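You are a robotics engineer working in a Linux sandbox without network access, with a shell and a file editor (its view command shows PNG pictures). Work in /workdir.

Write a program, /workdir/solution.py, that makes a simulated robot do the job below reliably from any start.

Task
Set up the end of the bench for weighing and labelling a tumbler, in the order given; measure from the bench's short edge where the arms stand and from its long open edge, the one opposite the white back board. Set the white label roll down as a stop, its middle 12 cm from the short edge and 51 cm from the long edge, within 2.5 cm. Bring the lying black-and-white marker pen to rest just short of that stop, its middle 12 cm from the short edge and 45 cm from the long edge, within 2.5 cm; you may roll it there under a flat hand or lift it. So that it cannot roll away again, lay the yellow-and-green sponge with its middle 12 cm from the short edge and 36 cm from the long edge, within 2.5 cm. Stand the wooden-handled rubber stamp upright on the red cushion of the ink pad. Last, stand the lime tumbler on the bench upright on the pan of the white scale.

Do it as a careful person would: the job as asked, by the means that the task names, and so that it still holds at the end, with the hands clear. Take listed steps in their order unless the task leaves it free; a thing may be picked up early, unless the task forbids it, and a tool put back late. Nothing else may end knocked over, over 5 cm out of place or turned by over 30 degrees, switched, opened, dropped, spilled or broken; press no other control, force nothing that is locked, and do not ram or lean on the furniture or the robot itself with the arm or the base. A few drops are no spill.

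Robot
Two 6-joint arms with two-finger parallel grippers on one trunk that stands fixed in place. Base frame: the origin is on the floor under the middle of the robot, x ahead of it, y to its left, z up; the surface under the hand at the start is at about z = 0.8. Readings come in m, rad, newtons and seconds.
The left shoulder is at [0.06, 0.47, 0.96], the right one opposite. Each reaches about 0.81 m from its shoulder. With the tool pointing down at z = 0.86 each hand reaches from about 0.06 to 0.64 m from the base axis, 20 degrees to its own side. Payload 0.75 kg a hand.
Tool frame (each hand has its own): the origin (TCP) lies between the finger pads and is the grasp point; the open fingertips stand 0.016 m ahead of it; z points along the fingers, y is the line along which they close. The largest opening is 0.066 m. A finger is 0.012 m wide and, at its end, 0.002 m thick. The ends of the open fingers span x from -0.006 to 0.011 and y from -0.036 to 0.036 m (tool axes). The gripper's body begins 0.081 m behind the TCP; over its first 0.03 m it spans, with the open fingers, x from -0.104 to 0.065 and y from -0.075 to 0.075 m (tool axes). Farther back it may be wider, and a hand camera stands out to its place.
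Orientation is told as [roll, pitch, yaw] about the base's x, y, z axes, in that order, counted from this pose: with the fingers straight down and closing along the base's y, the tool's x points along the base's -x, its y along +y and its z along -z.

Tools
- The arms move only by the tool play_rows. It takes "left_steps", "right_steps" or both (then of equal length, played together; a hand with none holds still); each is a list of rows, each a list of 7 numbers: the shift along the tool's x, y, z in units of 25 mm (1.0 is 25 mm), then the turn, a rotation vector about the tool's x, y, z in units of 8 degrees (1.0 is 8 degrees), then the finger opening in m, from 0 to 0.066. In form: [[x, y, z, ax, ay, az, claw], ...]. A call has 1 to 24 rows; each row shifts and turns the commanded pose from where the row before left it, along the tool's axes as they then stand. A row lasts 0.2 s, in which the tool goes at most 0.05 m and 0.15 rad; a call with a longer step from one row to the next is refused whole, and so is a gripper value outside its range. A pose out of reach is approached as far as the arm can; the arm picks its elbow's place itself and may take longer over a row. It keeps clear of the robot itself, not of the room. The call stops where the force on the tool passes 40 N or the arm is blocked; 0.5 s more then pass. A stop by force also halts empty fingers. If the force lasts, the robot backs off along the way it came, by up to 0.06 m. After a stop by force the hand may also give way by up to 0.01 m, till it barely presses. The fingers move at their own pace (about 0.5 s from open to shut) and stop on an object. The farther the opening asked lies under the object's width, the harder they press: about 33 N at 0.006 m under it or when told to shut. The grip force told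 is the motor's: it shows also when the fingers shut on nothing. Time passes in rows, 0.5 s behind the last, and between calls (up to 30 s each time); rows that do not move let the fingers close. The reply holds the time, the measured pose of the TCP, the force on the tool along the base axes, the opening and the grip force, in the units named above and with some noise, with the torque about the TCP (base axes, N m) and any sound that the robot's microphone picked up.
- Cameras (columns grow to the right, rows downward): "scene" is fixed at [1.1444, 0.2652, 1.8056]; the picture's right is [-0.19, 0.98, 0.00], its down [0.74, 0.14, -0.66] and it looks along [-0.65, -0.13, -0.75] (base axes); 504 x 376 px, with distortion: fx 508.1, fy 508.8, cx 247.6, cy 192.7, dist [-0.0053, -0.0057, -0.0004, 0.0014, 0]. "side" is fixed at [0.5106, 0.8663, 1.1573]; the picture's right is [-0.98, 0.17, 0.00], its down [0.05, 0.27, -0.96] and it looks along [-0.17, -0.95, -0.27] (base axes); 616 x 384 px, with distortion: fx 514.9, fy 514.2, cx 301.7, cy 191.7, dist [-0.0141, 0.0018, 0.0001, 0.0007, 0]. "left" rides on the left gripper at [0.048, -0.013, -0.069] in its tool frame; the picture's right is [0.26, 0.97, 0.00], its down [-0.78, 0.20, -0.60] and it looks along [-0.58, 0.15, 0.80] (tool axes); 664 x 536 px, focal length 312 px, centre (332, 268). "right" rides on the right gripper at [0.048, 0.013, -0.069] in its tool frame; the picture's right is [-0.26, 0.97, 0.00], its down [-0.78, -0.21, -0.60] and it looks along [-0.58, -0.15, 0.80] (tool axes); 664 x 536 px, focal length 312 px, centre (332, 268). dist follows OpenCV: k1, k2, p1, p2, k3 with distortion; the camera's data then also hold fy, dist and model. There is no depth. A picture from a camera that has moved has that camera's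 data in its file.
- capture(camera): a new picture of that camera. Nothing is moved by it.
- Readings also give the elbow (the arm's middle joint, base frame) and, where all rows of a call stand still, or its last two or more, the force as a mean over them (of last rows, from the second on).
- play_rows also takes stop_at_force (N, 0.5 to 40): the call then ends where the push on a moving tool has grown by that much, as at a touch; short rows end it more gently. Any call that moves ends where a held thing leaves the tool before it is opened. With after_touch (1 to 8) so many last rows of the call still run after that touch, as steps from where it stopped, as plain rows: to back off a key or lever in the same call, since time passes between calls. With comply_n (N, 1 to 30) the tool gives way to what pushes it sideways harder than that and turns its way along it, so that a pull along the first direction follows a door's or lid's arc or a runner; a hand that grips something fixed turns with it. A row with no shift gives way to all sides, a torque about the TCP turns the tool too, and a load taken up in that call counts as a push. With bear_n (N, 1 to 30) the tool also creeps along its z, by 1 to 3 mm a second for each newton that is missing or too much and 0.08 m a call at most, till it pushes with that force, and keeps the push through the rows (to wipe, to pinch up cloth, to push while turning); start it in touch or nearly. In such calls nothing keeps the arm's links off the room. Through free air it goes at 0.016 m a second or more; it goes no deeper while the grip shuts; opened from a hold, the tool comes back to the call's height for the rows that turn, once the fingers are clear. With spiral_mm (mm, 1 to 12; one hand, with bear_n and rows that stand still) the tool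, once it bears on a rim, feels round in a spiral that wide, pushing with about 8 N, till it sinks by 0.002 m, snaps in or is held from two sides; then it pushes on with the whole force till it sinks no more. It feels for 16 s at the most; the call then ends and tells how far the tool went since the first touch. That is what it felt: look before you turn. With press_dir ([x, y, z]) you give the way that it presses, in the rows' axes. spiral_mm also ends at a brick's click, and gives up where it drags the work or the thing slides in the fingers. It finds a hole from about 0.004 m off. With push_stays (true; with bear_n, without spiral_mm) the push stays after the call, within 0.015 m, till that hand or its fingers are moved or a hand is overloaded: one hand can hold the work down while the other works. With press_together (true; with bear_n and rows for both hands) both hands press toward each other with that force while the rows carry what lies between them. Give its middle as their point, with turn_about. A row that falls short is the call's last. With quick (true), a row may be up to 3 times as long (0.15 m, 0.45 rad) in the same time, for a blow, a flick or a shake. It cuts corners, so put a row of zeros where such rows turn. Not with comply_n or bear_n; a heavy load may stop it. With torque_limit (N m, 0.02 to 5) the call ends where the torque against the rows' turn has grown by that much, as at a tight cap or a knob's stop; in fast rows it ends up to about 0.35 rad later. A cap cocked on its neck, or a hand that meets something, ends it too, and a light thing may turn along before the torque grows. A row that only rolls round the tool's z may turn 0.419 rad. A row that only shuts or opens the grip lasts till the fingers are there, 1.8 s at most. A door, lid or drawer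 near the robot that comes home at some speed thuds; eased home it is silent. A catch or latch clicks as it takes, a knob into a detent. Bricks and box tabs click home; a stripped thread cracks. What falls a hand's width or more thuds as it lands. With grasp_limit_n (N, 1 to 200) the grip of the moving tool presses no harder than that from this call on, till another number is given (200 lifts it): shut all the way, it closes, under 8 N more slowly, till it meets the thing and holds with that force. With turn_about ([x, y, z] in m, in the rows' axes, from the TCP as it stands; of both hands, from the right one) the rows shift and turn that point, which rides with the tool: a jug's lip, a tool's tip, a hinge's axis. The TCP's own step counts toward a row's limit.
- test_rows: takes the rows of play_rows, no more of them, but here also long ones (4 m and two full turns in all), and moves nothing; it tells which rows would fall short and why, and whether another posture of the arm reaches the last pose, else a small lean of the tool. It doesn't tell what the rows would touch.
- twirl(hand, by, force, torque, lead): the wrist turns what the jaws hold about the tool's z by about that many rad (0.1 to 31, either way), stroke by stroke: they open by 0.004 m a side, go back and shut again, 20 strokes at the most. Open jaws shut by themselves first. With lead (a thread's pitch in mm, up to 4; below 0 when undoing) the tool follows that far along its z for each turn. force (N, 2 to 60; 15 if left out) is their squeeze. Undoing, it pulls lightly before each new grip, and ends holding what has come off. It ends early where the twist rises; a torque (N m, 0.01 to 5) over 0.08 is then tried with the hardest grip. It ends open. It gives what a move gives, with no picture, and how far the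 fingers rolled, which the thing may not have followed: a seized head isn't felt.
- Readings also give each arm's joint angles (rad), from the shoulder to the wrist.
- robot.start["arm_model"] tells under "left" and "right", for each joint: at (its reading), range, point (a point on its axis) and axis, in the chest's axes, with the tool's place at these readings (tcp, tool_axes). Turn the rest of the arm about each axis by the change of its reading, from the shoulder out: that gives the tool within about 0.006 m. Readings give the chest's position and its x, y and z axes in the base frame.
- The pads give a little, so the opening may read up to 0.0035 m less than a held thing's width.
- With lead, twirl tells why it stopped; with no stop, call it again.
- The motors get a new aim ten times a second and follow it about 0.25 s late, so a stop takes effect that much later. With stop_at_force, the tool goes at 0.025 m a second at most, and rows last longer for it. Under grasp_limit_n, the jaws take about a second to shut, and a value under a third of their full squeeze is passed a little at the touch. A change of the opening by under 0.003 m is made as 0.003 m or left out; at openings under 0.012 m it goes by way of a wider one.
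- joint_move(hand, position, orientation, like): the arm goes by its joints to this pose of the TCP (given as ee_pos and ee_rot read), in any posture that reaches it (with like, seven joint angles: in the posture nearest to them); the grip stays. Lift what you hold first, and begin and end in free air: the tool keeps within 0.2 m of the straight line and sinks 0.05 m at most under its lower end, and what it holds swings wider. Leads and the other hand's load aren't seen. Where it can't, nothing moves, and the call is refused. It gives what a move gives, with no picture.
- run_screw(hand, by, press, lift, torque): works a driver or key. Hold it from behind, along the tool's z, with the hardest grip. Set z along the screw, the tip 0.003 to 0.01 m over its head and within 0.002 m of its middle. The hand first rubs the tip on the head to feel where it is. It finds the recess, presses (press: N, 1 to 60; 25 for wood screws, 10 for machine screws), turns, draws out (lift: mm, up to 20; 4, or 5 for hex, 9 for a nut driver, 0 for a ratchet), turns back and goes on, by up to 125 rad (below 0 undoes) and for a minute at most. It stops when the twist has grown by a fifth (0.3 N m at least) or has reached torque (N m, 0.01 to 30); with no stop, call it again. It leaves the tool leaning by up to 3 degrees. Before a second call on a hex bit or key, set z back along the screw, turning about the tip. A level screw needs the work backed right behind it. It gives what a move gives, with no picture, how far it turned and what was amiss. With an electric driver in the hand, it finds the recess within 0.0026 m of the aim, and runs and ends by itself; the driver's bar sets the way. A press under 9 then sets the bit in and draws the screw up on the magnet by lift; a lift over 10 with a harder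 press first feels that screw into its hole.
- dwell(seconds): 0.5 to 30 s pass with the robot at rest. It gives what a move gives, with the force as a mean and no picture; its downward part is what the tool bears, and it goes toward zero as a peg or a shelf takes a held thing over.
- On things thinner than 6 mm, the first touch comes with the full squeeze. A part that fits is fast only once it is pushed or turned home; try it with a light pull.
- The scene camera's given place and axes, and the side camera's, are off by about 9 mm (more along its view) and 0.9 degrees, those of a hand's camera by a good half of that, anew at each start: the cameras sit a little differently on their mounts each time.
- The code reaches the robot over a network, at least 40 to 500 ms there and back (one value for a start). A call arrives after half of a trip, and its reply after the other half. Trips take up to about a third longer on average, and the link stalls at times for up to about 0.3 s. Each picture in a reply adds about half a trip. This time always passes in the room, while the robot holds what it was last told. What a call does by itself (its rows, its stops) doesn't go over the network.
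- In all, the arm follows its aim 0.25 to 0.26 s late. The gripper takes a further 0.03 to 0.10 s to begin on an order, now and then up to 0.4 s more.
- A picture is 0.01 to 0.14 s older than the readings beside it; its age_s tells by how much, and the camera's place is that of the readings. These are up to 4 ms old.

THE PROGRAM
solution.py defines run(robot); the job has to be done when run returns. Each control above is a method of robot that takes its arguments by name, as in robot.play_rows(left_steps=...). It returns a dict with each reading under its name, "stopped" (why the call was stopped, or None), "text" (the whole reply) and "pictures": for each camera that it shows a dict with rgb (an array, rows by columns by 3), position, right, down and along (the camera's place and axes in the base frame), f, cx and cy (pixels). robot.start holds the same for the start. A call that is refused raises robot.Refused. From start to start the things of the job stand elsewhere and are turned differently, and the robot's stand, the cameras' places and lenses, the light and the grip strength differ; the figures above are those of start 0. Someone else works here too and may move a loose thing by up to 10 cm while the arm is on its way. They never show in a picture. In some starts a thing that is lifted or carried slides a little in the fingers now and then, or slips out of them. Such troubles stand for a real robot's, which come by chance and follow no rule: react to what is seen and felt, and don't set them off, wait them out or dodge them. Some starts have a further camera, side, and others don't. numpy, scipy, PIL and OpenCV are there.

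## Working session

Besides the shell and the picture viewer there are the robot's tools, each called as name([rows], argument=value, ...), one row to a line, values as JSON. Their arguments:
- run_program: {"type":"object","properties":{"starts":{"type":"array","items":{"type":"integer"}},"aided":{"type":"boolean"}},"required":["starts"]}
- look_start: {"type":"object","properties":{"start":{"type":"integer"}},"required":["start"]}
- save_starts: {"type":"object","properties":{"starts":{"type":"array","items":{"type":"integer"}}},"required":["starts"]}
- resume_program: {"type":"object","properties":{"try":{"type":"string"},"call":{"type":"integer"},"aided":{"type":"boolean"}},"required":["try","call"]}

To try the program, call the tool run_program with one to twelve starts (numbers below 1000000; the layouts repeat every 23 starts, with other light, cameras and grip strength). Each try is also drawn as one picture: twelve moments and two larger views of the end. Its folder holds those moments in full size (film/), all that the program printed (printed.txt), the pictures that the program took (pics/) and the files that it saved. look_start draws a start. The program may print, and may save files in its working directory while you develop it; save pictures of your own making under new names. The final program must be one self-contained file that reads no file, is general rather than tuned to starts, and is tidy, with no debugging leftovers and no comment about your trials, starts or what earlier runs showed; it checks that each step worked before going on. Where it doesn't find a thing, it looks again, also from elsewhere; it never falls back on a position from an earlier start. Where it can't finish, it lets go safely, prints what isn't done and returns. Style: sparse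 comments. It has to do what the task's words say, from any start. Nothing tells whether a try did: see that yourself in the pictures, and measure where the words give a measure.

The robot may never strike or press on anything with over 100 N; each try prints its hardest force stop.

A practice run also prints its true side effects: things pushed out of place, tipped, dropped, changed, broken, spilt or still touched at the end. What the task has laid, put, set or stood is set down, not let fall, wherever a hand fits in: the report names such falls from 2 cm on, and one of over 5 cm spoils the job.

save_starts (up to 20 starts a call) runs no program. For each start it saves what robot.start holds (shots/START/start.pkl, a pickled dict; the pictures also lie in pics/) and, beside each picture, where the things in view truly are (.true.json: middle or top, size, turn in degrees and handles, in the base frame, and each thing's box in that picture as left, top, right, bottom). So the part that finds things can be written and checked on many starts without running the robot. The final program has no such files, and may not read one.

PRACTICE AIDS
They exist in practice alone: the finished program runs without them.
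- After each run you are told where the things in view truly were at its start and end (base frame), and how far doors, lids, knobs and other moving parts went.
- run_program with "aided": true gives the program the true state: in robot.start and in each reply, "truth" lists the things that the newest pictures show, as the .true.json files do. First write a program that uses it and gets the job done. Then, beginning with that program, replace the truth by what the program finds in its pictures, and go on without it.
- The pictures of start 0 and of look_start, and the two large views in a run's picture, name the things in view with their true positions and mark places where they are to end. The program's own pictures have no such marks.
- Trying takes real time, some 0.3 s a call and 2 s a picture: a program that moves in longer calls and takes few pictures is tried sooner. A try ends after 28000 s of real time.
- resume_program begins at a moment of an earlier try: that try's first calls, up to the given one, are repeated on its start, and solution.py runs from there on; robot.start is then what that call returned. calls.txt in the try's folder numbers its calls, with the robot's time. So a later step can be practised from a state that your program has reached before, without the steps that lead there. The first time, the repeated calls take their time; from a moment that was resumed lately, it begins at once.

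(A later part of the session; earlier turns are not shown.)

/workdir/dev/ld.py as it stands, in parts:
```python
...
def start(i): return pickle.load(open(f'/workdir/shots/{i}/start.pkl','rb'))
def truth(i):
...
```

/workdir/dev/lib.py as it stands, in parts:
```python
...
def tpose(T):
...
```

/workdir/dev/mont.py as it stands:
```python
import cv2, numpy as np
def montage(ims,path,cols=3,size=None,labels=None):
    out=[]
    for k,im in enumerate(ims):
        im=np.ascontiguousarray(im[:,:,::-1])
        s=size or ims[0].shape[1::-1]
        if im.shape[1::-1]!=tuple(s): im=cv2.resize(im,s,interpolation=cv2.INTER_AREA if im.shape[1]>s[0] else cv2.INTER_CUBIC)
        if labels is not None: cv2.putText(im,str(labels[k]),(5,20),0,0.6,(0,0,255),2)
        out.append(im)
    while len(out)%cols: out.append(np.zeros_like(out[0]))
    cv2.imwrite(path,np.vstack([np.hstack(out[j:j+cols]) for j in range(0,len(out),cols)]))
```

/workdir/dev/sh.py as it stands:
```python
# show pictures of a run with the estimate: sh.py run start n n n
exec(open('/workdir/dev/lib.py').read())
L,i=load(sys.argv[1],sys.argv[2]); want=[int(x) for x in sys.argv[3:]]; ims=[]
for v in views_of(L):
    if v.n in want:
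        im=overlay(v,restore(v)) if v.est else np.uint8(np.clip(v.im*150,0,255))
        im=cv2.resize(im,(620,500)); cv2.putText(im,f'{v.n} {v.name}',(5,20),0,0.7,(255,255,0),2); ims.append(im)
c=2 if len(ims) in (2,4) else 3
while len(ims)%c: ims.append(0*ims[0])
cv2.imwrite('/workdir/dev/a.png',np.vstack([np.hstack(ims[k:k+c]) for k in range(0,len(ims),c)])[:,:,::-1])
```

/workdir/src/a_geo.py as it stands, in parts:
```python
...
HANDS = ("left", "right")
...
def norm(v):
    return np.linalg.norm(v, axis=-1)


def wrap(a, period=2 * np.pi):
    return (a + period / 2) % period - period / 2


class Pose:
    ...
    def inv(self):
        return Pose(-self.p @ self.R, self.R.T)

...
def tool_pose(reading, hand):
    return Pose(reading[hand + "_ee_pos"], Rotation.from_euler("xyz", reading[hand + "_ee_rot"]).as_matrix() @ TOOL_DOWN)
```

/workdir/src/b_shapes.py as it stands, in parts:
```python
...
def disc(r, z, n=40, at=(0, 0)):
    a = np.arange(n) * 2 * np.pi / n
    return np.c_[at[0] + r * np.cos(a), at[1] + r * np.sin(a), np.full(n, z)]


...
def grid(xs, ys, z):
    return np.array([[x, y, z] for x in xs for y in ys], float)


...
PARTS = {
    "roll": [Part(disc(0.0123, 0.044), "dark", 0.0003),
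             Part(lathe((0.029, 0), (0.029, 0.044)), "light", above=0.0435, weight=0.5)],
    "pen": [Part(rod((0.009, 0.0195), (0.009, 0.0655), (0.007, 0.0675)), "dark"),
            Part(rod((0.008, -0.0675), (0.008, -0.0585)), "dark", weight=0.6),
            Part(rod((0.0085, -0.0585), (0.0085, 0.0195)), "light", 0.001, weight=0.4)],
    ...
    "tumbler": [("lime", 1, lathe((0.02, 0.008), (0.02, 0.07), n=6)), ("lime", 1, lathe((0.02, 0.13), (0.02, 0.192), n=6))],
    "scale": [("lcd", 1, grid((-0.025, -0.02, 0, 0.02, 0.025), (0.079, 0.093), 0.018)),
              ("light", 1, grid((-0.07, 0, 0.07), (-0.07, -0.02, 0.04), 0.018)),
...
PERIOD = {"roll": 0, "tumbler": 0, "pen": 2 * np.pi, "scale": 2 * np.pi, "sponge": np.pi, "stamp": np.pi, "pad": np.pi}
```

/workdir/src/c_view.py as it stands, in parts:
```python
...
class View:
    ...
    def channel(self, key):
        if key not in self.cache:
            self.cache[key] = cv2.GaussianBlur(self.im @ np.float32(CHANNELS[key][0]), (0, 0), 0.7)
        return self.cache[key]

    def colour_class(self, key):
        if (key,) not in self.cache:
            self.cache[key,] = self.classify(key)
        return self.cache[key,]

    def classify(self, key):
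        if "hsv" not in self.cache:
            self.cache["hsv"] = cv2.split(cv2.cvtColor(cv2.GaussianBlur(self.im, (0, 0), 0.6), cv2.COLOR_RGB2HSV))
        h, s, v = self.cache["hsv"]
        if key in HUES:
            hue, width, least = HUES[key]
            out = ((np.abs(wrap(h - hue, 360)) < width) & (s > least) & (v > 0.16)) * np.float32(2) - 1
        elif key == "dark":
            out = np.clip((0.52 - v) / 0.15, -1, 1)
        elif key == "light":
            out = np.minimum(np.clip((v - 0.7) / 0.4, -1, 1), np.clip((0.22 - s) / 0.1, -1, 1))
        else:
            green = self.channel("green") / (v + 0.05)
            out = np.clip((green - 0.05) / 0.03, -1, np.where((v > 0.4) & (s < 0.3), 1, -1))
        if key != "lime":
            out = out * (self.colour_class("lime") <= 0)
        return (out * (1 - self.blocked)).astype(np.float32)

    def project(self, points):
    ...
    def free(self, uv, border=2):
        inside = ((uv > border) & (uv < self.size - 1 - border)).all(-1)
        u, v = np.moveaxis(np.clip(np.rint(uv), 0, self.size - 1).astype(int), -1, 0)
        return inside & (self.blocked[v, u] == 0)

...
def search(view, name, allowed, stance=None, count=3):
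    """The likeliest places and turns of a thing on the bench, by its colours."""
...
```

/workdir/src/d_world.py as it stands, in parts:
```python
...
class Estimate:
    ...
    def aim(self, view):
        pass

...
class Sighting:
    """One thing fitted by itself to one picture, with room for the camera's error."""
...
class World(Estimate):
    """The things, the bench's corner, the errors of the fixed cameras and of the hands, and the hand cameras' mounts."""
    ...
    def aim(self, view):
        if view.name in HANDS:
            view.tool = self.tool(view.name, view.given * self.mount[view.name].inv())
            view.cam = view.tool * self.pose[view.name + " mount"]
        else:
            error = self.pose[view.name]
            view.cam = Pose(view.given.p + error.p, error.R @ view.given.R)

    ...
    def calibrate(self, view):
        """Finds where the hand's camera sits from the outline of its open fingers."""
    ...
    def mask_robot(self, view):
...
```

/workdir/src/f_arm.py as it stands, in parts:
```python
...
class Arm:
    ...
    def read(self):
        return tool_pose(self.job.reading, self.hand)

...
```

View /workdir/dev/b.png

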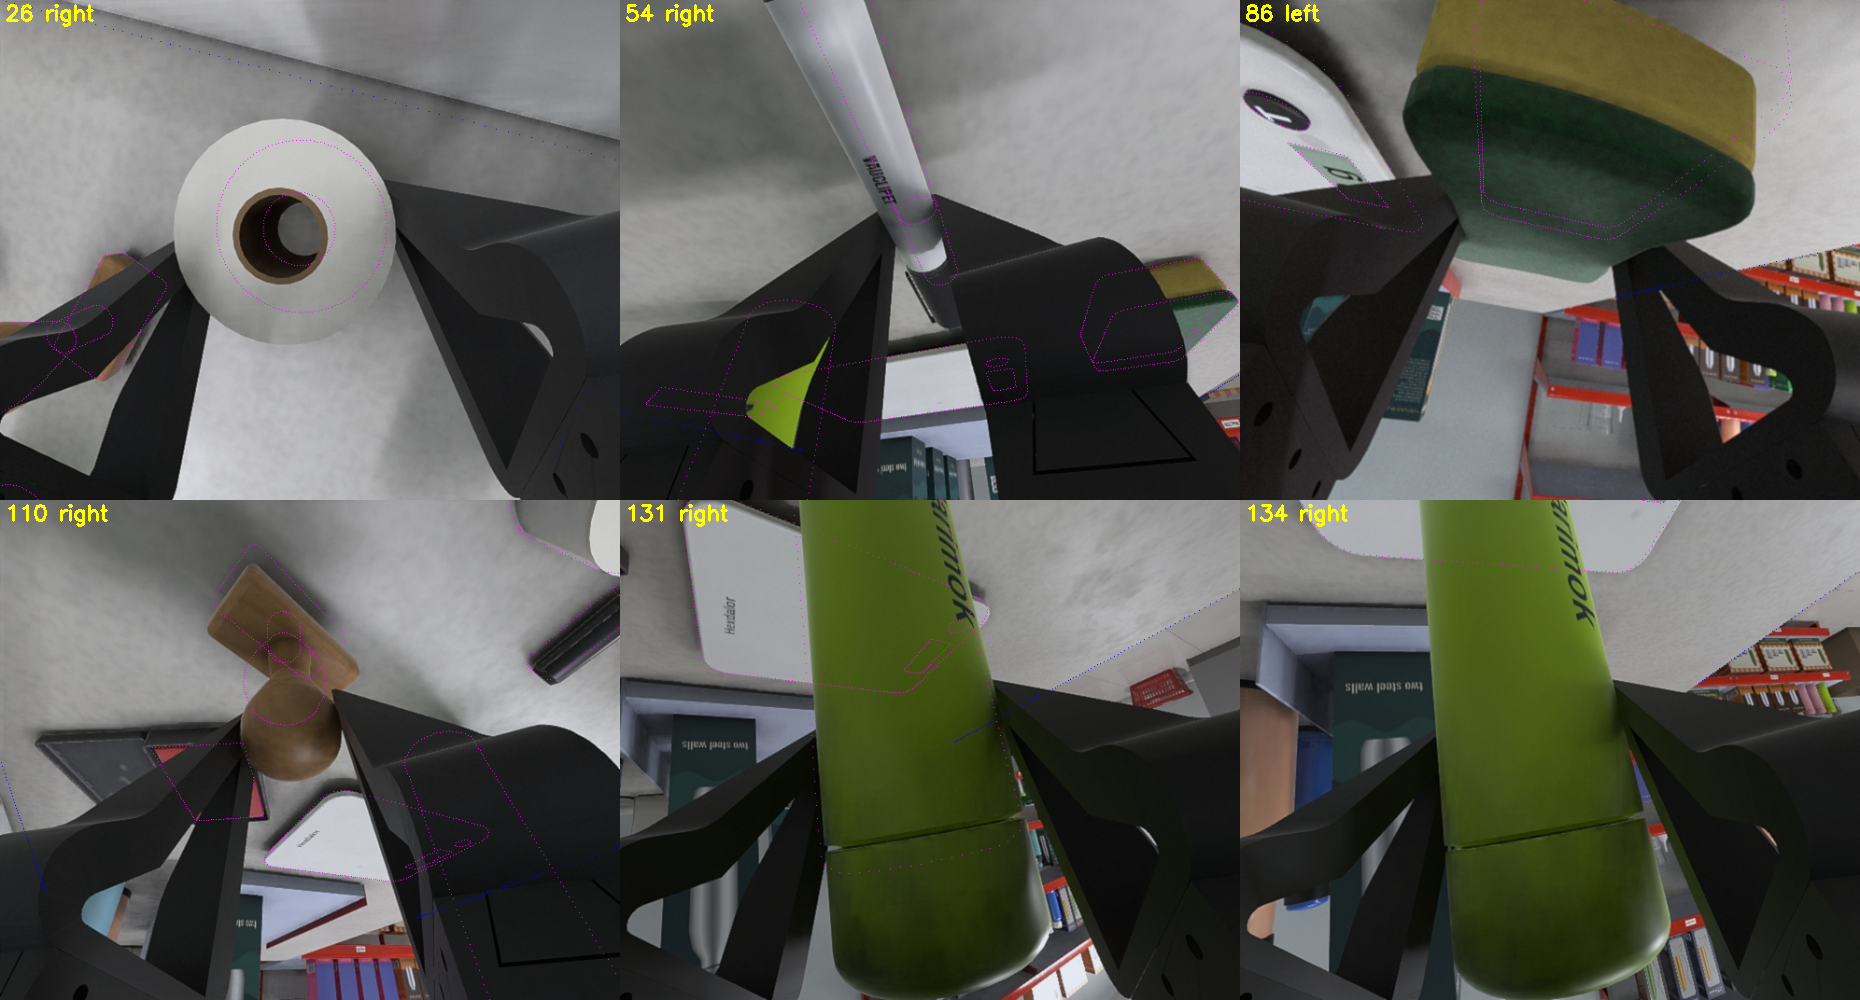

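```bash
cd /workdir && export OMP_NUM_THREADS=1 OPENBLAS_NUM_THREADS=1 && python dev/sh.py 9 18 40 43 25 28 215 218
```

```text
(no output)
```

View /workdir/dev/a.png

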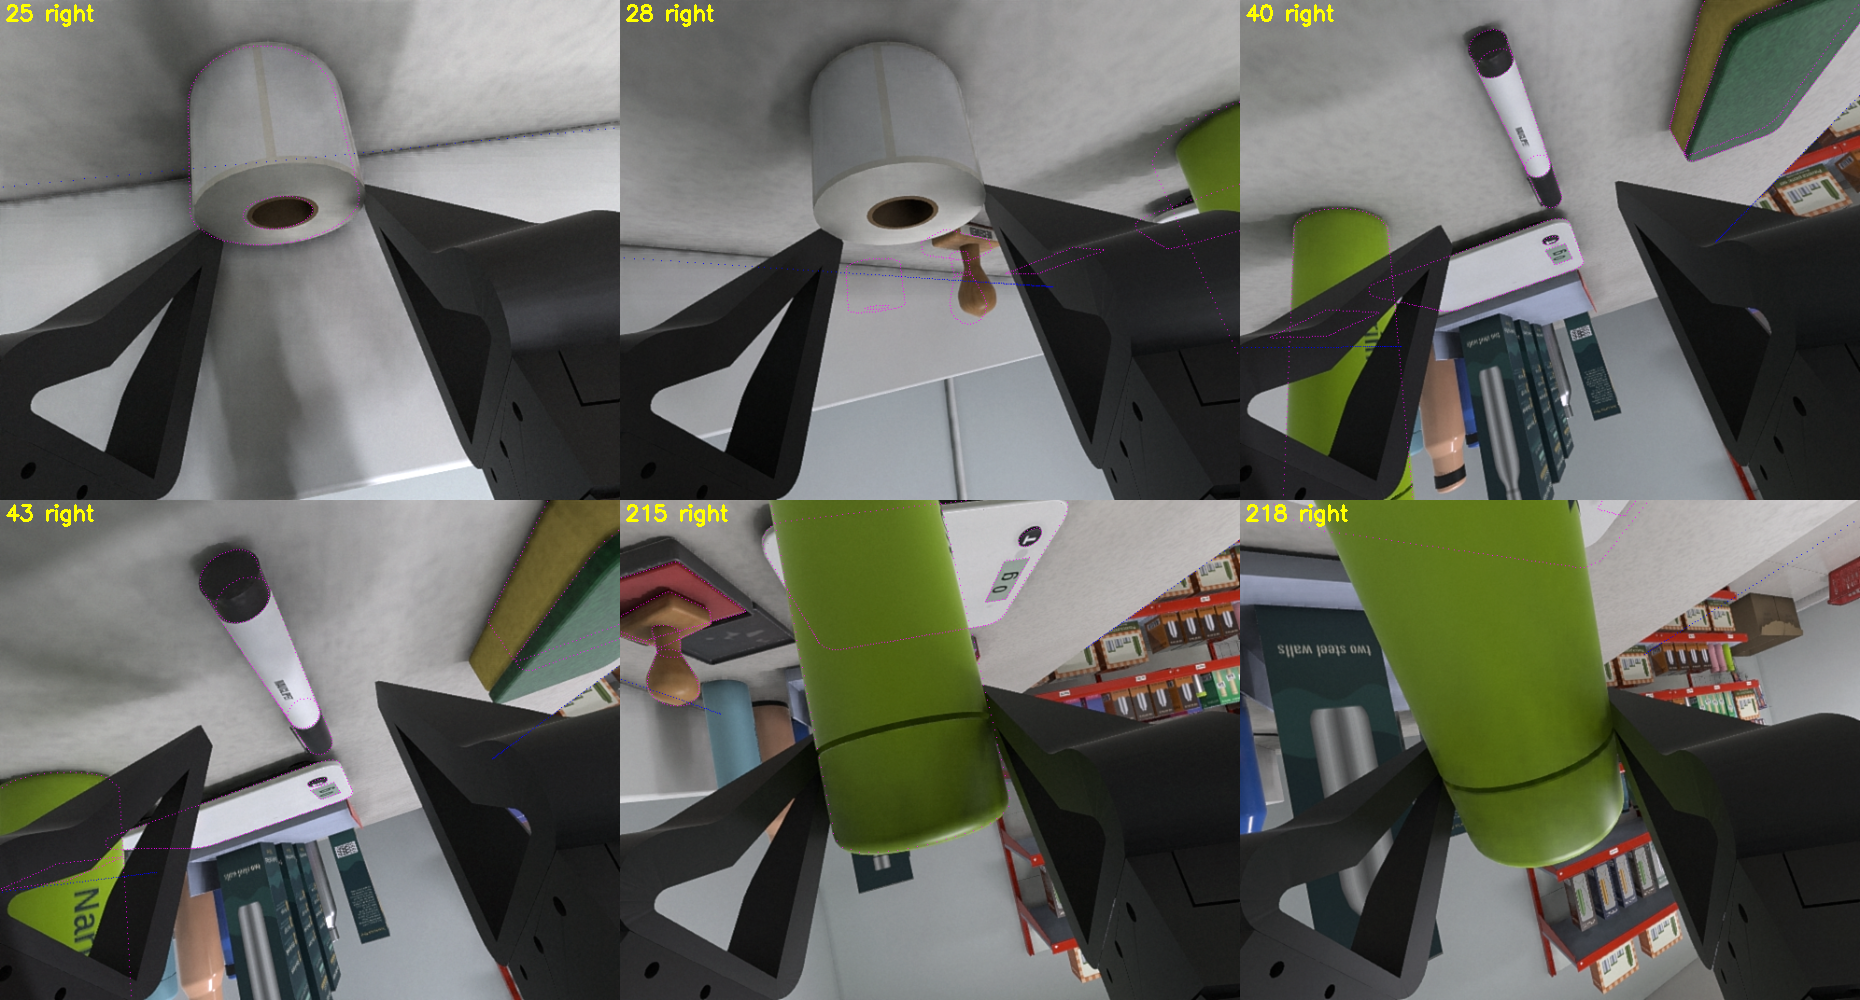

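```bash
cd /workdir && cat dev/ld.py dev/t3.py && export OMP_NUM_THREADS=1 OPENBLAS_NUM_THREADS=1 && cat > dev/t13.py <<'EOF'
exec(open('/workdir/dev/lib.py').read())
for i in range(23):
    T=tpose(truth(i)); print(i,{n:(np.round(T[n].p[:2],2).tolist(),round(np.degrees(wrap(T[n].yaw)))) for n in ('scale','tumbler','pad')}, 'maxx',round(max(p.p[0] for p in T.values()),2))
EOF
python dev/t13.py
```

```text
import pickle, json, glob, os, numpy as np
def start(i): return pickle.load(open(f'/workdir/shots/{i}/start.pkl','rb'))
def truth(i):
    out={}
    for f in sorted(glob.glob(f'/workdir/shots/{i}/pics/*.true.json')):
        for t in json.load(open(f))['things']:
            n=t['name']
            if n=='ink pad' and 'top' in t: n='cushion'
            if n=='tumbler lid':
                n='lid%d'%(t['centre'][0]>0.7)
            out.setdefault(n,t)
    return out
exec(open('/workdir/dev/lib.py').read())
import time
for i in range(int(sys.argv[1]),int(sys.argv[2])):
    s=start(i); T=tpose(truth(i)); t0=time.time()
    W=World(s); out=[]; V=[]
    for cam in ['scene','side','left','right']:
        v=View(cam,s['pictures'][cam],s); seen=W.observe(v); V.append(v)
        out.append(''.join((n[:2].upper() if n in v.fresh else n[:2]) for n in THINGS if n in seen))
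    W.lines=[]; ok=W.find_bench([v for v in V if v.name!='side'])
    b='%s %.1f'%(np.round(1000*(W.pose['bench'].p-bench_true(i))[:2]),np.degrees(W.pose['bench'].yaw)) if ok else 'NO'
    print(i,' '.join('%-14s'%o for o in out),' '.join(('%d,%d'%tuple(1000*(W.pose[n].p-T[n].p)[:2]) if n in W.pose else '--') for n in THINGS),'|',b,[(round(l[2],2),round(l[3],2)) for l in W.lines].__repr__().replace('np.float64',''),'%.1fs'%(time.time()-t0))
0 {'scale': ([0.6, 0.19], 0), 'tumbler': ([0.43, 0.14], -86), 'pad': ([0.53, -0.04], -87)} maxx 0.6
1 {'scale': ([0.7, -0.13], 0), 'tumbler': ([0.5, -0.2], 42), 'pad': ([0.69, -0.32], 156)} maxx 0.7
2 {'scale': ([0.68, -0.13], 0), 'tumbler': ([0.52, -0.16], -175), 'pad': ([0.6, -0.39], -79)} maxx 0.68
3 {'scale': ([0.65, -0.03], 0), 'tumbler': ([0.49, -0.11], 90), 'pad': ([0.66, -0.3], -57)} maxx 0.66
4 {'scale': ([0.66, -0.13], 0), 'tumbler': ([0.47, -0.14], -70), 'pad': ([0.63, -0.36], -138)} maxx 0.66
5 {'scale': ([0.66, -0.13], 0), 'tumbler': ([0.54, -0.12], -90), 'pad': ([0.62, -0.42], -15)} maxx 0.66
6 {'scale': ([0.63, -0.03], 0), 'tumbler': ([0.47, -0.1], 115), 'pad': ([0.66, -0.23], -171)} maxx 0.66
7 {'scale': ([0.66, -0.13], 0), 'tumbler': ([0.5, -0.22], 0), 'pad': ([0.71, -0.34], 116)} maxx 0.71
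8 {'scale': ([0.63, -0.03], 0), 'tumbler': ([0.47, -0.08], 26), 'pad': ([0.56, -0.31], -88)} maxx 0.63
9 {'scale': ([0.63, -0.03], 0), 'tumbler': ([0.49, -0.04], 81), 'pad': ([0.6, -0.3], -46)} maxx 0.63
10 {'scale': ([0.65, -0.13], 0), 'tumbler': ([0.51, -0.17], -92), 'pad': ([0.61, -0.33], -151)} maxx 0.65
11 {'scale': ([0.65, -0.03], 0), 'tumbler': ([0.49, -0.04], -38), 'pad': ([0.68, -0.27], 99)} maxx 0.68
12 {'scale': ([0.66, -0.03], 0), 'tumbler': ([0.52, 0.02], 5), 'pad': ([0.56, -0.31], -63)} maxx 0.66
13 {'scale': ([0.66, -0.03], 0), 'tumbler': ([0.48, -0.12], 154), 'pad': ([0.67, -0.3], -22)} maxx 0.67
14 {'scale': ([0.65, -0.03], 0), 'tumbler': ([0.5, -0.1], 167), 'pad': ([0.62, -0.21], -162)} maxx 0.65
15 {'scale': ([0.6, 0.18], 0), 'tumbler': ([0.35, 0.15], -122), 'pad': ([0.63, -0.06], -21)} maxx 0.63
16 {'scale': ([0.63, -0.03], 0), 'tumbler': ([0.49, -0.06], -79), 'pad': ([0.6, -0.26], -173)} maxx 0.63
17 {'scale': ([0.69, -0.13], 0), 'tumbler': ([0.55, -0.18], -69), 'pad': ([0.74, -0.4], 24)} maxx 0.74
18 {'scale': ([0.68, -0.08], 0), 'tumbler': ([0.51, -0.13], -147), 'pad': ([0.65, -0.29], -78)} maxx 0.68
19 {'scale': ([0.66, -0.08], 0), 'tumbler': ([0.52, -0.09], 0), 'pad': ([0.63, -0.33], 106)} maxx 0.66
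20 {'scale': ([0.69, -0.13], 0), 'tumbler': ([0.47, -0.19], 129), 'pad': ([0.66, -0.35], -103)} maxx 0.69
21 {'scale': ([0.68, -0.08], 0), 'tumbler': ([0.55, -0.1], 79), 'pad': ([0.65, -0.37], -75)} maxx 0.68
22 {'scale': ([0.66, -0.06], 0), 'tumbler': ([0.52, 0.02], -5), 'pad': ([0.62, -0.3], -102)} maxx 0.66
```

```bash
cd /workdir && export OMP_NUM_THREADS=1 OPENBLAS_NUM_THREADS=1 && cat > dev/t14.py <<'EOF'
# scale detection per view
exec(open('/workdir/dev/lib.py').read())
import time
name=sys.argv[3] if len(sys.argv)>3 else 'scale'
tot={}
for i in range(int(sys.argv[1]),int(sys.argv[2])):
    s=start(i); T=tpose(truth(i)); out=[]
    W=World()
    for cam in ['scene','side','left','right']:
        v=View(cam,s['pictures'][cam],s)
        if cam in HANDS:
            W.mount[cam]=tool_pose(s,cam).inv()*v.given; W.calibrate(v)
        W.aim(v); W.mask_robot(v)
        uv,d=v.project(T[name](PARTS[name][0].points)); vis=v.free(uv).mean()
        uv,d=v.project(T[name](PARTS[name][-1].points)); lcd=v.free(uv).mean()
        t=time.time()
        c=search(v,name,lambda p:np.ones(p.shape[:-1],bool))
        S=[Sighting(v,name,p,{},0.07 if cam in HANDS else 0.025) for _,p in c]
        ok=[norm(p.p-T[name].p)<0.06 and (not PERIOD[name] or abs(wrap(p.yaw-T[name].yaw,PERIOD[name]))<0.3) for _,p in c]
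        best=max([k for k in range(len(S)) if S[k].sound],key=lambda k:S[k].quality,default=None)
        res='--' if best is None else ('ok' if ok[best] else 'XX')+'%.2f'%S[best].quality
        if best is not None and S[best].quality>0.7: tot[cam,ok[best]]=tot.get((cam,ok[best]),0)+1
        out.append('%s v%.1f/%.1f %-6s %s'%(cam[:2],vis,lcd,res,' '.join('%s%.2f'%('*' if o else '',sc) for o,(sc,_) in zip(ok,c))))
    print(i,' | '.join('%-38s'%o for o in out))
print(tot)
EOF
python dev/t14.py 0 40
```

```text
0 sc v1.0/1.0 --     0.50 0.46 0.44      | si v1.0/1.0 --     0.55 0.55 0.49      | le v0.8/1.0 --     0.35 0.34 0.31      | ri v0.0/0.0 --     0.28 0.26 0.26     
1 sc v1.0/1.0 --     0.62 0.57 0.57      | si v1.0/1.0 --     0.70 0.63 0.63      | le v0.5/1.0 ok1.07 *0.36 0.24 0.22     | ri v0.5/0.0 --     0.45 0.38 0.36     
2 sc v1.0/1.0 --     0.49 0.46 0.43      | si v1.0/1.0 --     0.54 0.50 0.47      | le v0.5/1.0 --     0.31 0.27 0.26      | ri v0.2/0.0 --     0.32 0.29 0.28     
3 sc v0.8/1.0 ok1.13 *0.57 0.28 0.26     | si v1.0/1.0 --     0.56 0.52 0.50      | le v0.6/1.0 ok1.04 *0.53 0.32 0.31     | ri v0.2/0.0 --     0.54 0.52 0.51     
4 sc v0.8/1.0 ok1.12 *0.38 0.29 0.28     | si v1.0/1.0 --     0.61 0.51 0.50      | le v0.6/1.0 ok1.05 *0.45 0.35 0.33     | ri v0.5/0.0 --     0.32 0.30 0.28     
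5 sc v0.8/1.0 ok1.11 *0.39 0.29 0.29     | si v1.0/1.0 --     0.56 0.52 0.48      | le v0.5/1.0 ok0.95 0.34 *0.32 0.25     | ri v0.1/0.2 --     0.35 0.31 0.29     
6 sc v0.8/1.0 --     0.53 0.48 0.45      | si v1.0/1.0 --     0.57 0.53 0.52      | le v0.6/1.0 ok1.07 *0.35 0.30 0.29     | ri v0.4/0.0 --     0.57 0.56 0.54     
7 sc v0.8/1.0 ok1.13 *0.44 0.38 0.31     | si v1.0/1.0 --     0.47 0.46 0.45      | le v0.5/1.0 ok1.13 *0.51 0.24 0.22     | ri v0.2/0.0 --     0.45 0.37 0.31     
8 sc v1.0/1.0 --     0.56 0.53 0.47      | si v1.0/1.0 --     0.59 0.56 0.49      | le v0.8/1.0 ok1.08 *0.48 0.26 0.25     | ri v0.2/0.0 --     0.40 0.33 0.33     
9 sc v0.7/0.2 ok1.03 0.23 0.23 *0.23     | si v1.0/1.0 --     0.48 0.46 0.43      | le v0.8/1.0 ok0.95 *0.37 0.28 0.27     | ri v0.5/0.0 --     0.46 0.46 0.42     
10 sc v1.0/1.0 ok1.10 0.41 *0.38 0.32     | si v1.0/1.0 --     0.45 0.45 0.45      | le v0.0/0.0 --     0.16                | ri v0.2/0.0 --     0.39 0.32 0.30     
11 sc v1.0/1.0 ok1.12 *0.42 0.41 0.35     | si v1.0/1.0 --     0.60 0.59 0.56      | le v0.5/1.0 ok1.08 *0.43 0.32 0.28     | ri v0.5/0.0 --     0.48 0.47 0.46     
12 sc v1.0/1.0 --     0.59 0.54 0.52      | si v1.0/1.0 --     0.56 0.53 0.48      | le v0.6/1.0 ok0.75 0.29 0.27 *0.25     | ri v0.5/0.0 --     0.55 0.48 0.44     
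13 sc v1.0/1.0 ok1.22 *0.47 0.38 0.38     | si v1.0/1.0 --     0.57 0.54 0.51      | le v0.8/1.0 ok1.09 0.47 0.44 *0.42     | ri v0.2/0.0 --     0.27 0.26 0.26     
14 sc v0.8/1.0 ok1.15 *0.48 0.31 0.28     | si v1.0/1.0 --     0.58 0.53 0.51      | le v0.8/1.0 ok1.20 *0.48 0.31 0.30     | ri v0.3/0.0 --     0.43 0.36 0.30     
15 sc v0.8/0.5 ok1.18 *0.48 0.47 0.44     | si v1.0/1.0 --     0.57 0.54 0.50      | le v0.5/1.0 ok1.08 *0.36 0.34 0.28     | ri v0.2/0.0 --     0.54 0.50 0.48     
16 sc v1.0/1.0 --     0.56 0.51 0.48      | si v1.0/1.0 --     0.57 0.55 0.50      | le v0.5/1.0 --     0.38 0.36 0.36      | ri v0.5/0.0 --     0.61 0.54 0.54     
17 sc v1.0/1.0 --     0.39 0.37 0.32      | si v1.0/1.0 --     0.59 0.53 0.51      | le v0.5/1.0 ok1.08 *0.26 0.24 0.22     | ri v0.4/0.0 --     0.42 0.40 0.38     
18 sc v1.0/1.0 --     0.57 0.50 0.48      | si v1.0/1.0 --     0.58 0.55 0.52      | le v0.6/1.0 ok1.11 *0.56 0.28 0.27     | ri v0.2/0.0 --     0.35 0.35 0.29     
19 sc v1.0/1.0 ok1.19 *0.53 0.45 0.37     | si v1.0/1.0 --     0.61 0.51 0.50      | le v0.5/1.0 --     0.39 0.35 0.32      | ri v0.6/0.2 --     0.41 0.38 0.36     
20 sc v0.8/0.8 ok1.13 *0.43 0.18 0.18     | si v1.0/1.0 --     0.52 0.48 0.48      | le v0.5/1.0 ok1.16 *0.49 0.22 0.21     | ri v0.5/0.0 --     0.60 0.53 0.52     
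21 sc v1.0/1.0 --     0.42 0.38 0.31      | si v1.0/1.0 --     0.59 0.51 0.50      | le v0.5/1.0 ok1.11 0.38 *0.37 0.24     | ri v0.5/0.0 --     0.50 0.44 0.44     
22 sc v0.8/0.2 --     0.33 0.31 0.29      | si v1.0/1.0 --     0.52 0.49 0.44      | le v0.5/1.0 --     0.29 0.29 0.26      | ri v0.1/0.0 --     0.45 0.44 0.43     
23 sc v1.0/1.0 --     0.58 0.56 0.54      | si v0.8/0.8 ok1.13 *0.51 0.46 0.45     | le v0.7/1.0 --     0.36 0.36 0.34      | ri v0.3/0.0 --     0.49 0.48 0.47     
24 sc v1.0/1.0 ok1.10 0.35 0.34 *0.34     | si v1.0/1.0 ok1.16 *0.50 0.49 0.48     | le v0.5/1.0 ok1.10 *0.46 0.25 0.22     | ri v0.2/0.0 --     0.37 0.37 0.33     
25 sc v1.0/1.0 --     0.66 0.49 0.46      | si v0.8/1.0 --     0.52 0.50 0.46      | le v0.5/1.0 --     0.41 0.37 0.36      | ri v0.5/0.0 --     0.52 0.46 0.42     
26 sc v0.8/0.8 ok1.15 *0.37 0.33 0.30     | si v1.0/1.0 --     0.57 0.51 0.51      | le v0.8/1.0 ok1.10 *0.52 0.34 0.32     | ri v0.0/0.0 --     0.37 0.30 0.29     
27 sc v1.0/1.0 --     0.49 0.49 0.48      | si v1.0/1.0 --     0.60 0.55 0.50      | le v0.5/1.0 ok1.06 *0.37 0.26 0.24     | ri v0.3/0.0 --     0.28 0.28 0.26     
28 sc v1.0/1.0 --     0.64 0.52 0.49      | si v1.0/1.0 --     0.60 0.53 0.51      | le v0.5/1.0 ok1.06 0.36 *0.34 0.29     | ri v0.5/0.0 --     0.42 0.37 0.34     
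29 sc v1.0/1.0 --     0.51 0.46 0.44      | si v0.8/1.0 --     0.49 0.49 0.48      | le v0.5/1.0 ok1.15 *0.49 0.29 0.29     | ri v0.5/0.0 --     0.28 0.25 0.25     
30 sc v0.8/1.0 ok1.16 *0.48 0.43 0.42     | si v1.0/1.0 --     0.48 0.47 0.45      | le v0.5/1.0 ok1.13 *0.43 0.25 0.22     | ri v0.5/0.0 --     0.40 0.28 0.28     
31 sc v1.0/1.0 --     0.48 0.42 0.32      | si v1.0/1.0 --     0.52 0.49 0.48      | le v0.5/1.0 ok1.04 *0.36 0.27 0.26     | ri v0.5/0.0 --     0.53 0.53 0.48     
32 sc v1.0/1.0 --     0.67 0.60 0.58      | si v1.0/1.0 --     0.43 0.41 0.38      | le v0.5/1.0 ok1.07 *0.47 0.28 0.28     | ri v0.5/0.0 --     0.56 0.54 0.43     
33 sc v0.8/1.0 ok1.09 *0.38 0.35 0.29     | si v1.0/1.0 --     0.55 0.51 0.49      | le v0.5/1.0 ok1.07 *0.37 0.23 0.23     | ri v0.5/0.0 --     0.42 0.38 0.38     
34 sc v1.0/1.0 --     0.59 0.58 0.56      | si v1.0/1.0 --     0.57 0.49 0.48      | le v0.5/1.0 ok1.01 *0.30 0.27 0.26     | ri v0.2/0.0 --     0.66 0.60 0.51     
35 sc v1.0/1.0 --     0.52 0.46 0.42      | si v1.0/1.0 --     0.57 0.53 0.52      | le v0.6/1.0 --     0.28 0.27 0.26      | ri v0.5/0.0 --     0.33 0.31 0.29     
36 sc v1.0/1.0 ok1.20 *0.49 0.38 0.36     | si v1.0/1.0 --     0.56 0.54 0.51      | le v0.5/1.0 ok1.09 0.39 0.37 *0.34     | ri v0.5/0.0 --     0.31 0.29 0.25     
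37 sc v1.0/1.0 --     0.68 0.53 0.53      | si v1.0/1.0 --     0.60 0.54 0.54      | le v0.5/1.0 ok1.09 *0.34 0.28 0.26     | ri v0.5/0.0 --     0.35 0.33 0.32     
38 sc v1.0/1.0 --     0.42 0.41 0.40      | si v1.0/1.0 --     0.59 0.49 0.48      | le v0.7/1.0 ok1.07 *0.35 0.31 0.25     | ri v0.4/0.0 --     0.39 0.34 0.33     
39 sc v1.0/1.0 --     0.61 0.60 0.54      | si v1.0/1.0 --     0.52 0.51 0.51      | le v0.5/1.0 --     0.40 0.40 0.38      | ri v0.5/0.0 --     0.58 0.57 0.57     
{('left', np.True_): 30, ('scene', np.True_): 17, ('side', np.True_): 2}
```

```bash
cd /workdir && export OMP_NUM_THREADS=1 OPENBLAS_NUM_THREADS=1 && python - <<'EOF'
import re
p='src/c_view.py'; s=open(p).read()
old=s[s.index("        else:\n            green = self.channel"):s.index("        if key != \"lime\":")]
new='''        else:
            size = 71 if self.name in HANDS else 19
            level = self.channel("light")
            around = cv2.morphologyEx(level, cv2.MORPH_CLOSE, np.ones((size, size), np.uint8))
            out = np.clip((0.91 - level / around) / 0.05, -1, np.where((around > 0.8) & ((s < 0.3) | (v < 0.5)), 1, -1))
'''
s=s.replace(old,new); open(p,'w').write(s)
p='src/b_shapes.py'; s=open(p).read()
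old=s[s.index('    "scale": [("lcd", 1'):s.index("}\nPERIOD")]
new='''    "scale": [("inset", 1, grid((-0.024, -0.012, 0, 0.012, 0.024), (0.08, 0.092), 0.018)),
              ("inset", 1, disc(0.004, 0.018, 4, (-0.055, 0.086))),
              ("inset", -1, np.vstack([grid((-0.075, -0.038, 0.04, 0.06), (0.086,), 0.018), grid((-0.055, -0.02, 0, 0.02), (0.065,), 0.018)])),
              ("light", 1, grid((-0.07, 0, 0.07), (-0.07, -0.02, 0.04), 0.018))],
'''
s=s.replace(old,new); open(p,'w').write(s)
EOF
python dev/t14.py 0 40
```

```text
0 sc v1.0/1.0 ok1.37 *0.94 0.65 0.63     | si v1.0/1.0 ok1.34 *0.94 0.68 0.67     | le v0.8/1.0 ok0.96 *0.72 0.69 0.64     | ri v0.0/0.0 --     0.58 0.57 0.57     
1 sc v1.0/1.0 ok1.29 *0.91 0.77 0.68     | si v1.0/1.0 ok1.35 *0.94 0.68 0.64     | le v0.5/1.0 ok1.33 0.70 *0.62 0.62     | ri v0.5/0.0 --     0.69 0.67 0.61     
2 sc v1.0/1.0 ok1.32 *0.90 *0.66 0.63    | si v1.0/1.0 ok1.33 *0.94 0.69 0.67     | le v0.5/1.0 XX0.72 0.82 0.69 0.63      | ri v0.2/0.0 --     0.65 0.59 0.58     
3 sc v0.8/1.0 ok1.32 *0.94 0.70 0.68     | si v1.0/1.0 ok1.29 *0.92 0.67 0.65     | le v0.6/1.0 ok1.30 *0.88 0.72 0.60     | ri v0.2/0.0 --     0.66 0.60 0.60     
4 sc v0.8/1.0 ok1.34 *0.92 0.67 0.64     | si v1.0/1.0 ok1.37 *0.96 0.79 0.72     | le v0.6/1.0 ok1.25 0.68 0.67 *0.66     | ri v0.5/0.0 --     0.66 0.62 0.62     
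5 sc v0.8/1.0 ok1.31 *0.89 0.66 0.64     | si v1.0/1.0 ok1.26 *0.94 0.69 0.66     | le v0.5/1.0 --     0.68 0.64 0.63      | ri v0.1/0.2 --     0.63 0.62 0.59     
6 sc v0.8/1.0 ok1.34 *0.93 0.66 0.65     | si v1.0/1.0 ok1.33 *0.93 0.67 0.67     | le v0.6/1.0 ok1.32 *0.86 0.68 0.65     | ri v0.4/0.0 --     0.66 0.60 0.60     
7 sc v0.8/1.0 ok1.26 *0.82 0.67 0.65     | si v1.0/1.0 ok1.37 *0.95 0.72 0.69     | le v0.5/1.0 ok1.28 0.68 *0.67 0.65     | ri v0.2/0.0 --     0.59 0.59 0.58     
8 sc v1.0/1.0 ok1.30 *0.92 0.64 0.63     | si v1.0/1.0 ok1.35 *0.94 0.67 0.63     | le v0.8/1.0 ok1.20 *0.83 0.65 0.65     | ri v0.2/0.0 --     0.65 0.62 0.61     
9 sc v0.7/0.2 --     0.61 0.57 0.57      | si v1.0/1.0 ok1.34 *0.94 0.67 0.64     | le v0.8/1.0 --     0.68 0.62 0.59      | ri v0.5/0.0 --     0.65 0.62 0.62     
10 sc v1.0/1.0 ok1.32 *0.94 0.65 0.63     | si v1.0/1.0 ok1.35 *0.89 0.70 0.67     | le v0.0/0.0 --     0.55 0.43 0.42      | ri v0.2/0.0 --     0.65 0.65 0.62     
11 sc v1.0/1.0 ok1.33 *0.93 0.68 0.65     | si v1.0/1.0 ok1.35 *0.94 0.74 0.70     | le v0.5/1.0 ok1.25 *0.69 0.63 0.62     | ri v0.5/0.0 --     0.61 0.59 0.57     
12 sc v1.0/1.0 ok1.32 *0.93 0.74 0.73     | si v1.0/1.0 ok1.21 *0.84 0.69 0.68     | le v0.6/1.0 --     0.68 0.64 0.63      | ri v0.5/0.0 --     0.70 0.62 0.60     
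13 sc v1.0/1.0 ok1.34 *0.93 0.69 0.68     | si v1.0/1.0 ok1.33 *0.91 0.79 0.75     | le v0.8/1.0 ok1.33 *0.87 0.69 0.68     | ri v0.2/0.0 --     0.67 0.62 0.60     
14 sc v0.8/1.0 ok1.34 *0.86 0.69 0.68     | si v1.0/1.0 ok1.32 *0.93 0.68 0.65     | le v0.8/1.0 ok1.33 *0.86 0.68 0.65     | ri v0.3/0.0 --     0.68 0.61 0.60     
15 sc v0.8/0.5 ok1.31 *0.78 0.77 0.63     | si v1.0/1.0 ok1.34 *0.93 0.67 0.67     | le v0.5/1.0 ok1.28 0.69 *0.68 0.59     | ri v0.2/0.0 --     0.67 0.66 0.63     
16 sc v1.0/1.0 ok1.10 *0.79 0.76 0.68     | si v1.0/1.0 ok1.34 *0.95 0.72 0.67     | le v0.5/1.0 ok1.08 0.69 *0.66 0.66     | ri v0.5/0.0 --     0.62 0.61 0.61     
17 sc v1.0/1.0 ok1.33 *0.92 0.64 0.62     | si v1.0/1.0 ok1.33 *0.92 0.68 0.67     | le v0.5/1.0 --     0.73 0.68 0.64      | ri v0.4/0.0 --     0.64 0.62 0.60     
18 sc v1.0/1.0 ok1.31 *0.93 0.65 0.63     | si v1.0/1.0 ok1.31 *0.92 0.69 0.66     | le v0.6/1.0 ok1.31 *0.85 0.69 0.65     | ri v0.2/0.0 --     0.66 0.63 0.63     
19 sc v1.0/1.0 ok1.33 *0.92 0.68 0.65     | si v1.0/1.0 ok1.33 *0.94 0.69 *0.63    | le v0.5/1.0 --     0.71 0.65 0.64      | ri v0.6/0.2 --     0.64 0.63 0.60     
20 sc v0.8/0.8 ok1.33 *0.84 0.62 0.62     | si v1.0/1.0 ok1.37 *0.95 0.73 0.70     | le v0.5/1.0 --     0.67 0.65 0.63      | ri v0.5/0.0 --     0.67 0.64 0.62     
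21 sc v1.0/1.0 ok1.35 *0.94 0.68 0.66     | si v1.0/1.0 ok1.35 *0.94 0.73 0.72     | le v0.5/1.0 ok1.32 0.75 *0.74 0.68     | ri v0.5/0.0 --     0.72 0.61 0.61     
22 sc v0.8/0.2 ok1.26 0.71 0.62 *0.62     | si v1.0/1.0 ok1.35 *0.94 0.67 0.62     | le v0.5/1.0 --     0.72 0.67 0.64      | ri v0.1/0.0 --     0.52 0.51 0.50     
23 sc v1.0/1.0 --     0.60 0.59 0.51      | si v0.8/0.8 ok1.32 *0.86 0.71 0.64     | le v0.7/1.0 ok1.25 *0.81 0.73 0.64     | ri v0.3/0.0 --     0.63 0.61 0.59     
24 sc v1.0/1.0 ok1.34 *0.91 0.67 0.63     | si v1.0/1.0 ok1.33 *0.90 0.67 0.67     | le v0.5/1.0 XX0.81 0.68 0.62 0.61      | ri v0.2/0.0 --     0.74 0.65 0.63     
25 sc v1.0/1.0 --     0.68 0.64 0.64      | si v0.8/1.0 ok1.32 *0.94 0.67 0.66     | le v0.5/1.0 --     0.80 0.69 0.64      | ri v0.5/0.0 --     0.61 0.60 0.60     
26 sc v0.8/0.8 ok1.30 *0.84 0.69 0.66     | si v1.0/1.0 ok1.31 *0.92 0.79 0.68     | le v0.8/1.0 ok1.25 *0.89 0.66 0.61     | ri v0.0/0.0 --     0.65 0.60 0.58     
27 sc v1.0/1.0 ok1.33 *0.95 0.70 0.66     | si v1.0/1.0 ok1.31 *0.93 0.65 0.65     | le v0.5/1.0 --     0.68 0.68 0.66      | ri v0.3/0.0 --     0.60 0.57 0.57     
28 sc v1.0/1.0 ok1.25 *0.91 0.70 0.70     | si v1.0/1.0 ok1.31 *0.93 0.68 0.66     | le v0.5/1.0 --     0.66 0.63 0.63      | ri v0.5/0.0 --     0.63 0.62 0.60     
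29 sc v1.0/1.0 ok1.33 *0.92 0.67 0.65     | si v0.8/1.0 --     0.71 0.68 0.64      | le v0.5/1.0 ok1.31 0.63 *0.61 0.60     | ri v0.5/0.0 --     0.62 0.60 0.60     
30 sc v0.8/1.0 ok1.31 *0.83 0.67 0.66     | si v1.0/1.0 ok1.35 *0.94 0.73 0.70     | le v0.5/1.0 ok1.31 *0.72 0.68 0.64     | ri v0.5/0.0 --     0.62 0.57 0.57     
31 sc v1.0/1.0 ok1.32 *0.91 0.70 0.66     | si v1.0/1.0 ok1.37 *0.94 0.78 0.70     | le v0.5/1.0 ok1.29 *0.75 0.61 0.61     | ri v0.5/0.0 --     0.65 0.61 0.60     
32 sc v1.0/1.0 ok1.32 *0.94 0.78 0.66     | si v1.0/1.0 ok1.35 *0.94 0.67 0.65     | le v0.5/1.0 ok1.21 0.69 0.67 *0.62     | ri v0.5/0.0 --     0.69 0.63 0.62     
33 sc v0.8/1.0 ok1.31 *0.82 0.67 0.63     | si v1.0/1.0 ok1.35 *0.94 0.80 0.71     | le v0.5/1.0 --     0.68 0.67 0.63      | ri v0.5/0.0 --     0.63 0.63 0.58     
34 sc v1.0/1.0 ok1.33 *0.94 0.71 0.70     | si v1.0/1.0 ok1.21 *0.78 0.72 0.67     | le v0.5/1.0 ok1.31 *0.71 0.67 0.65     | ri v0.2/0.0 --     0.67 0.60 0.59     
35 sc v1.0/1.0 ok1.22 *0.87 0.67 0.66     | si v1.0/1.0 ok1.32 *0.93 0.67 0.65     | le v0.6/1.0 --     0.68 0.66 0.66      | ri v0.5/0.0 --     0.72 0.65 0.60     
36 sc v1.0/1.0 ok1.33 *0.92 0.76 0.66     | si v1.0/1.0 ok1.34 *0.95 0.70 0.68     | le v0.5/1.0 --     0.70 0.69 0.67      | ri v0.5/0.0 --     0.62 0.61 0.59     
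37 sc v1.0/1.0 ok1.32 *0.92 0.70 0.69     | si v1.0/1.0 ok1.29 *0.92 0.69 0.68     | le v0.5/1.0 ok1.33 0.75 *0.75 0.65     | ri v0.5/0.0 --     0.67 0.65 0.64     
38 sc v1.0/1.0 ok1.31 *0.93 0.78 0.77     | si v1.0/1.0 ok1.29 *0.93 *0.65 0.61    | le v0.7/1.0 ok1.30 *0.82 0.64 0.62     | ri v0.4/0.0 --     0.65 0.65 0.61     
39 sc v1.0/1.0 ok1.34 *0.93 0.73 0.65     | si v1.0/1.0 ok1.26 *0.93 0.69 0.69     | le v0.5/1.0 --     0.72 0.65 0.64      | ri v0.5/0.0 --     0.58 0.57 0.56     
{('scene', np.True_): 37, ('side', np.True_): 39, ('left', np.True_): 23, ('left', np.False_): 2}
```

```bash
cd /workdir && export OMP_NUM_THREADS=1 OPENBLAS_NUM_THREADS=1 && cat > dev/t15.py <<'EOF'
exec(open('/workdir/dev/lib.py').read())
ims=[]
for i,cam in ((23,'scene'),(25,'scene'),(29,'side'),(2,'left'),(24,'left'),(12,'left')):
    s=start(i); v=View(cam,s['pictures'][cam],s)
    a=np.uint8(np.clip(v.im*150,0,255)); b=np.uint8((v.colour_class('inset')+1)*127)[:,:,None].repeat(3,2)
    ims.append(np.vstack([cv2.resize(x,(600,450)) for x in (a,b)]))
cv2.imwrite('dev/a.png',np.vstack([np.hstack(ims[:3]),np.hstack(ims[3:])])[:,:,::-1])
EOF
python dev/t15.py
```

```text
(no output)
```

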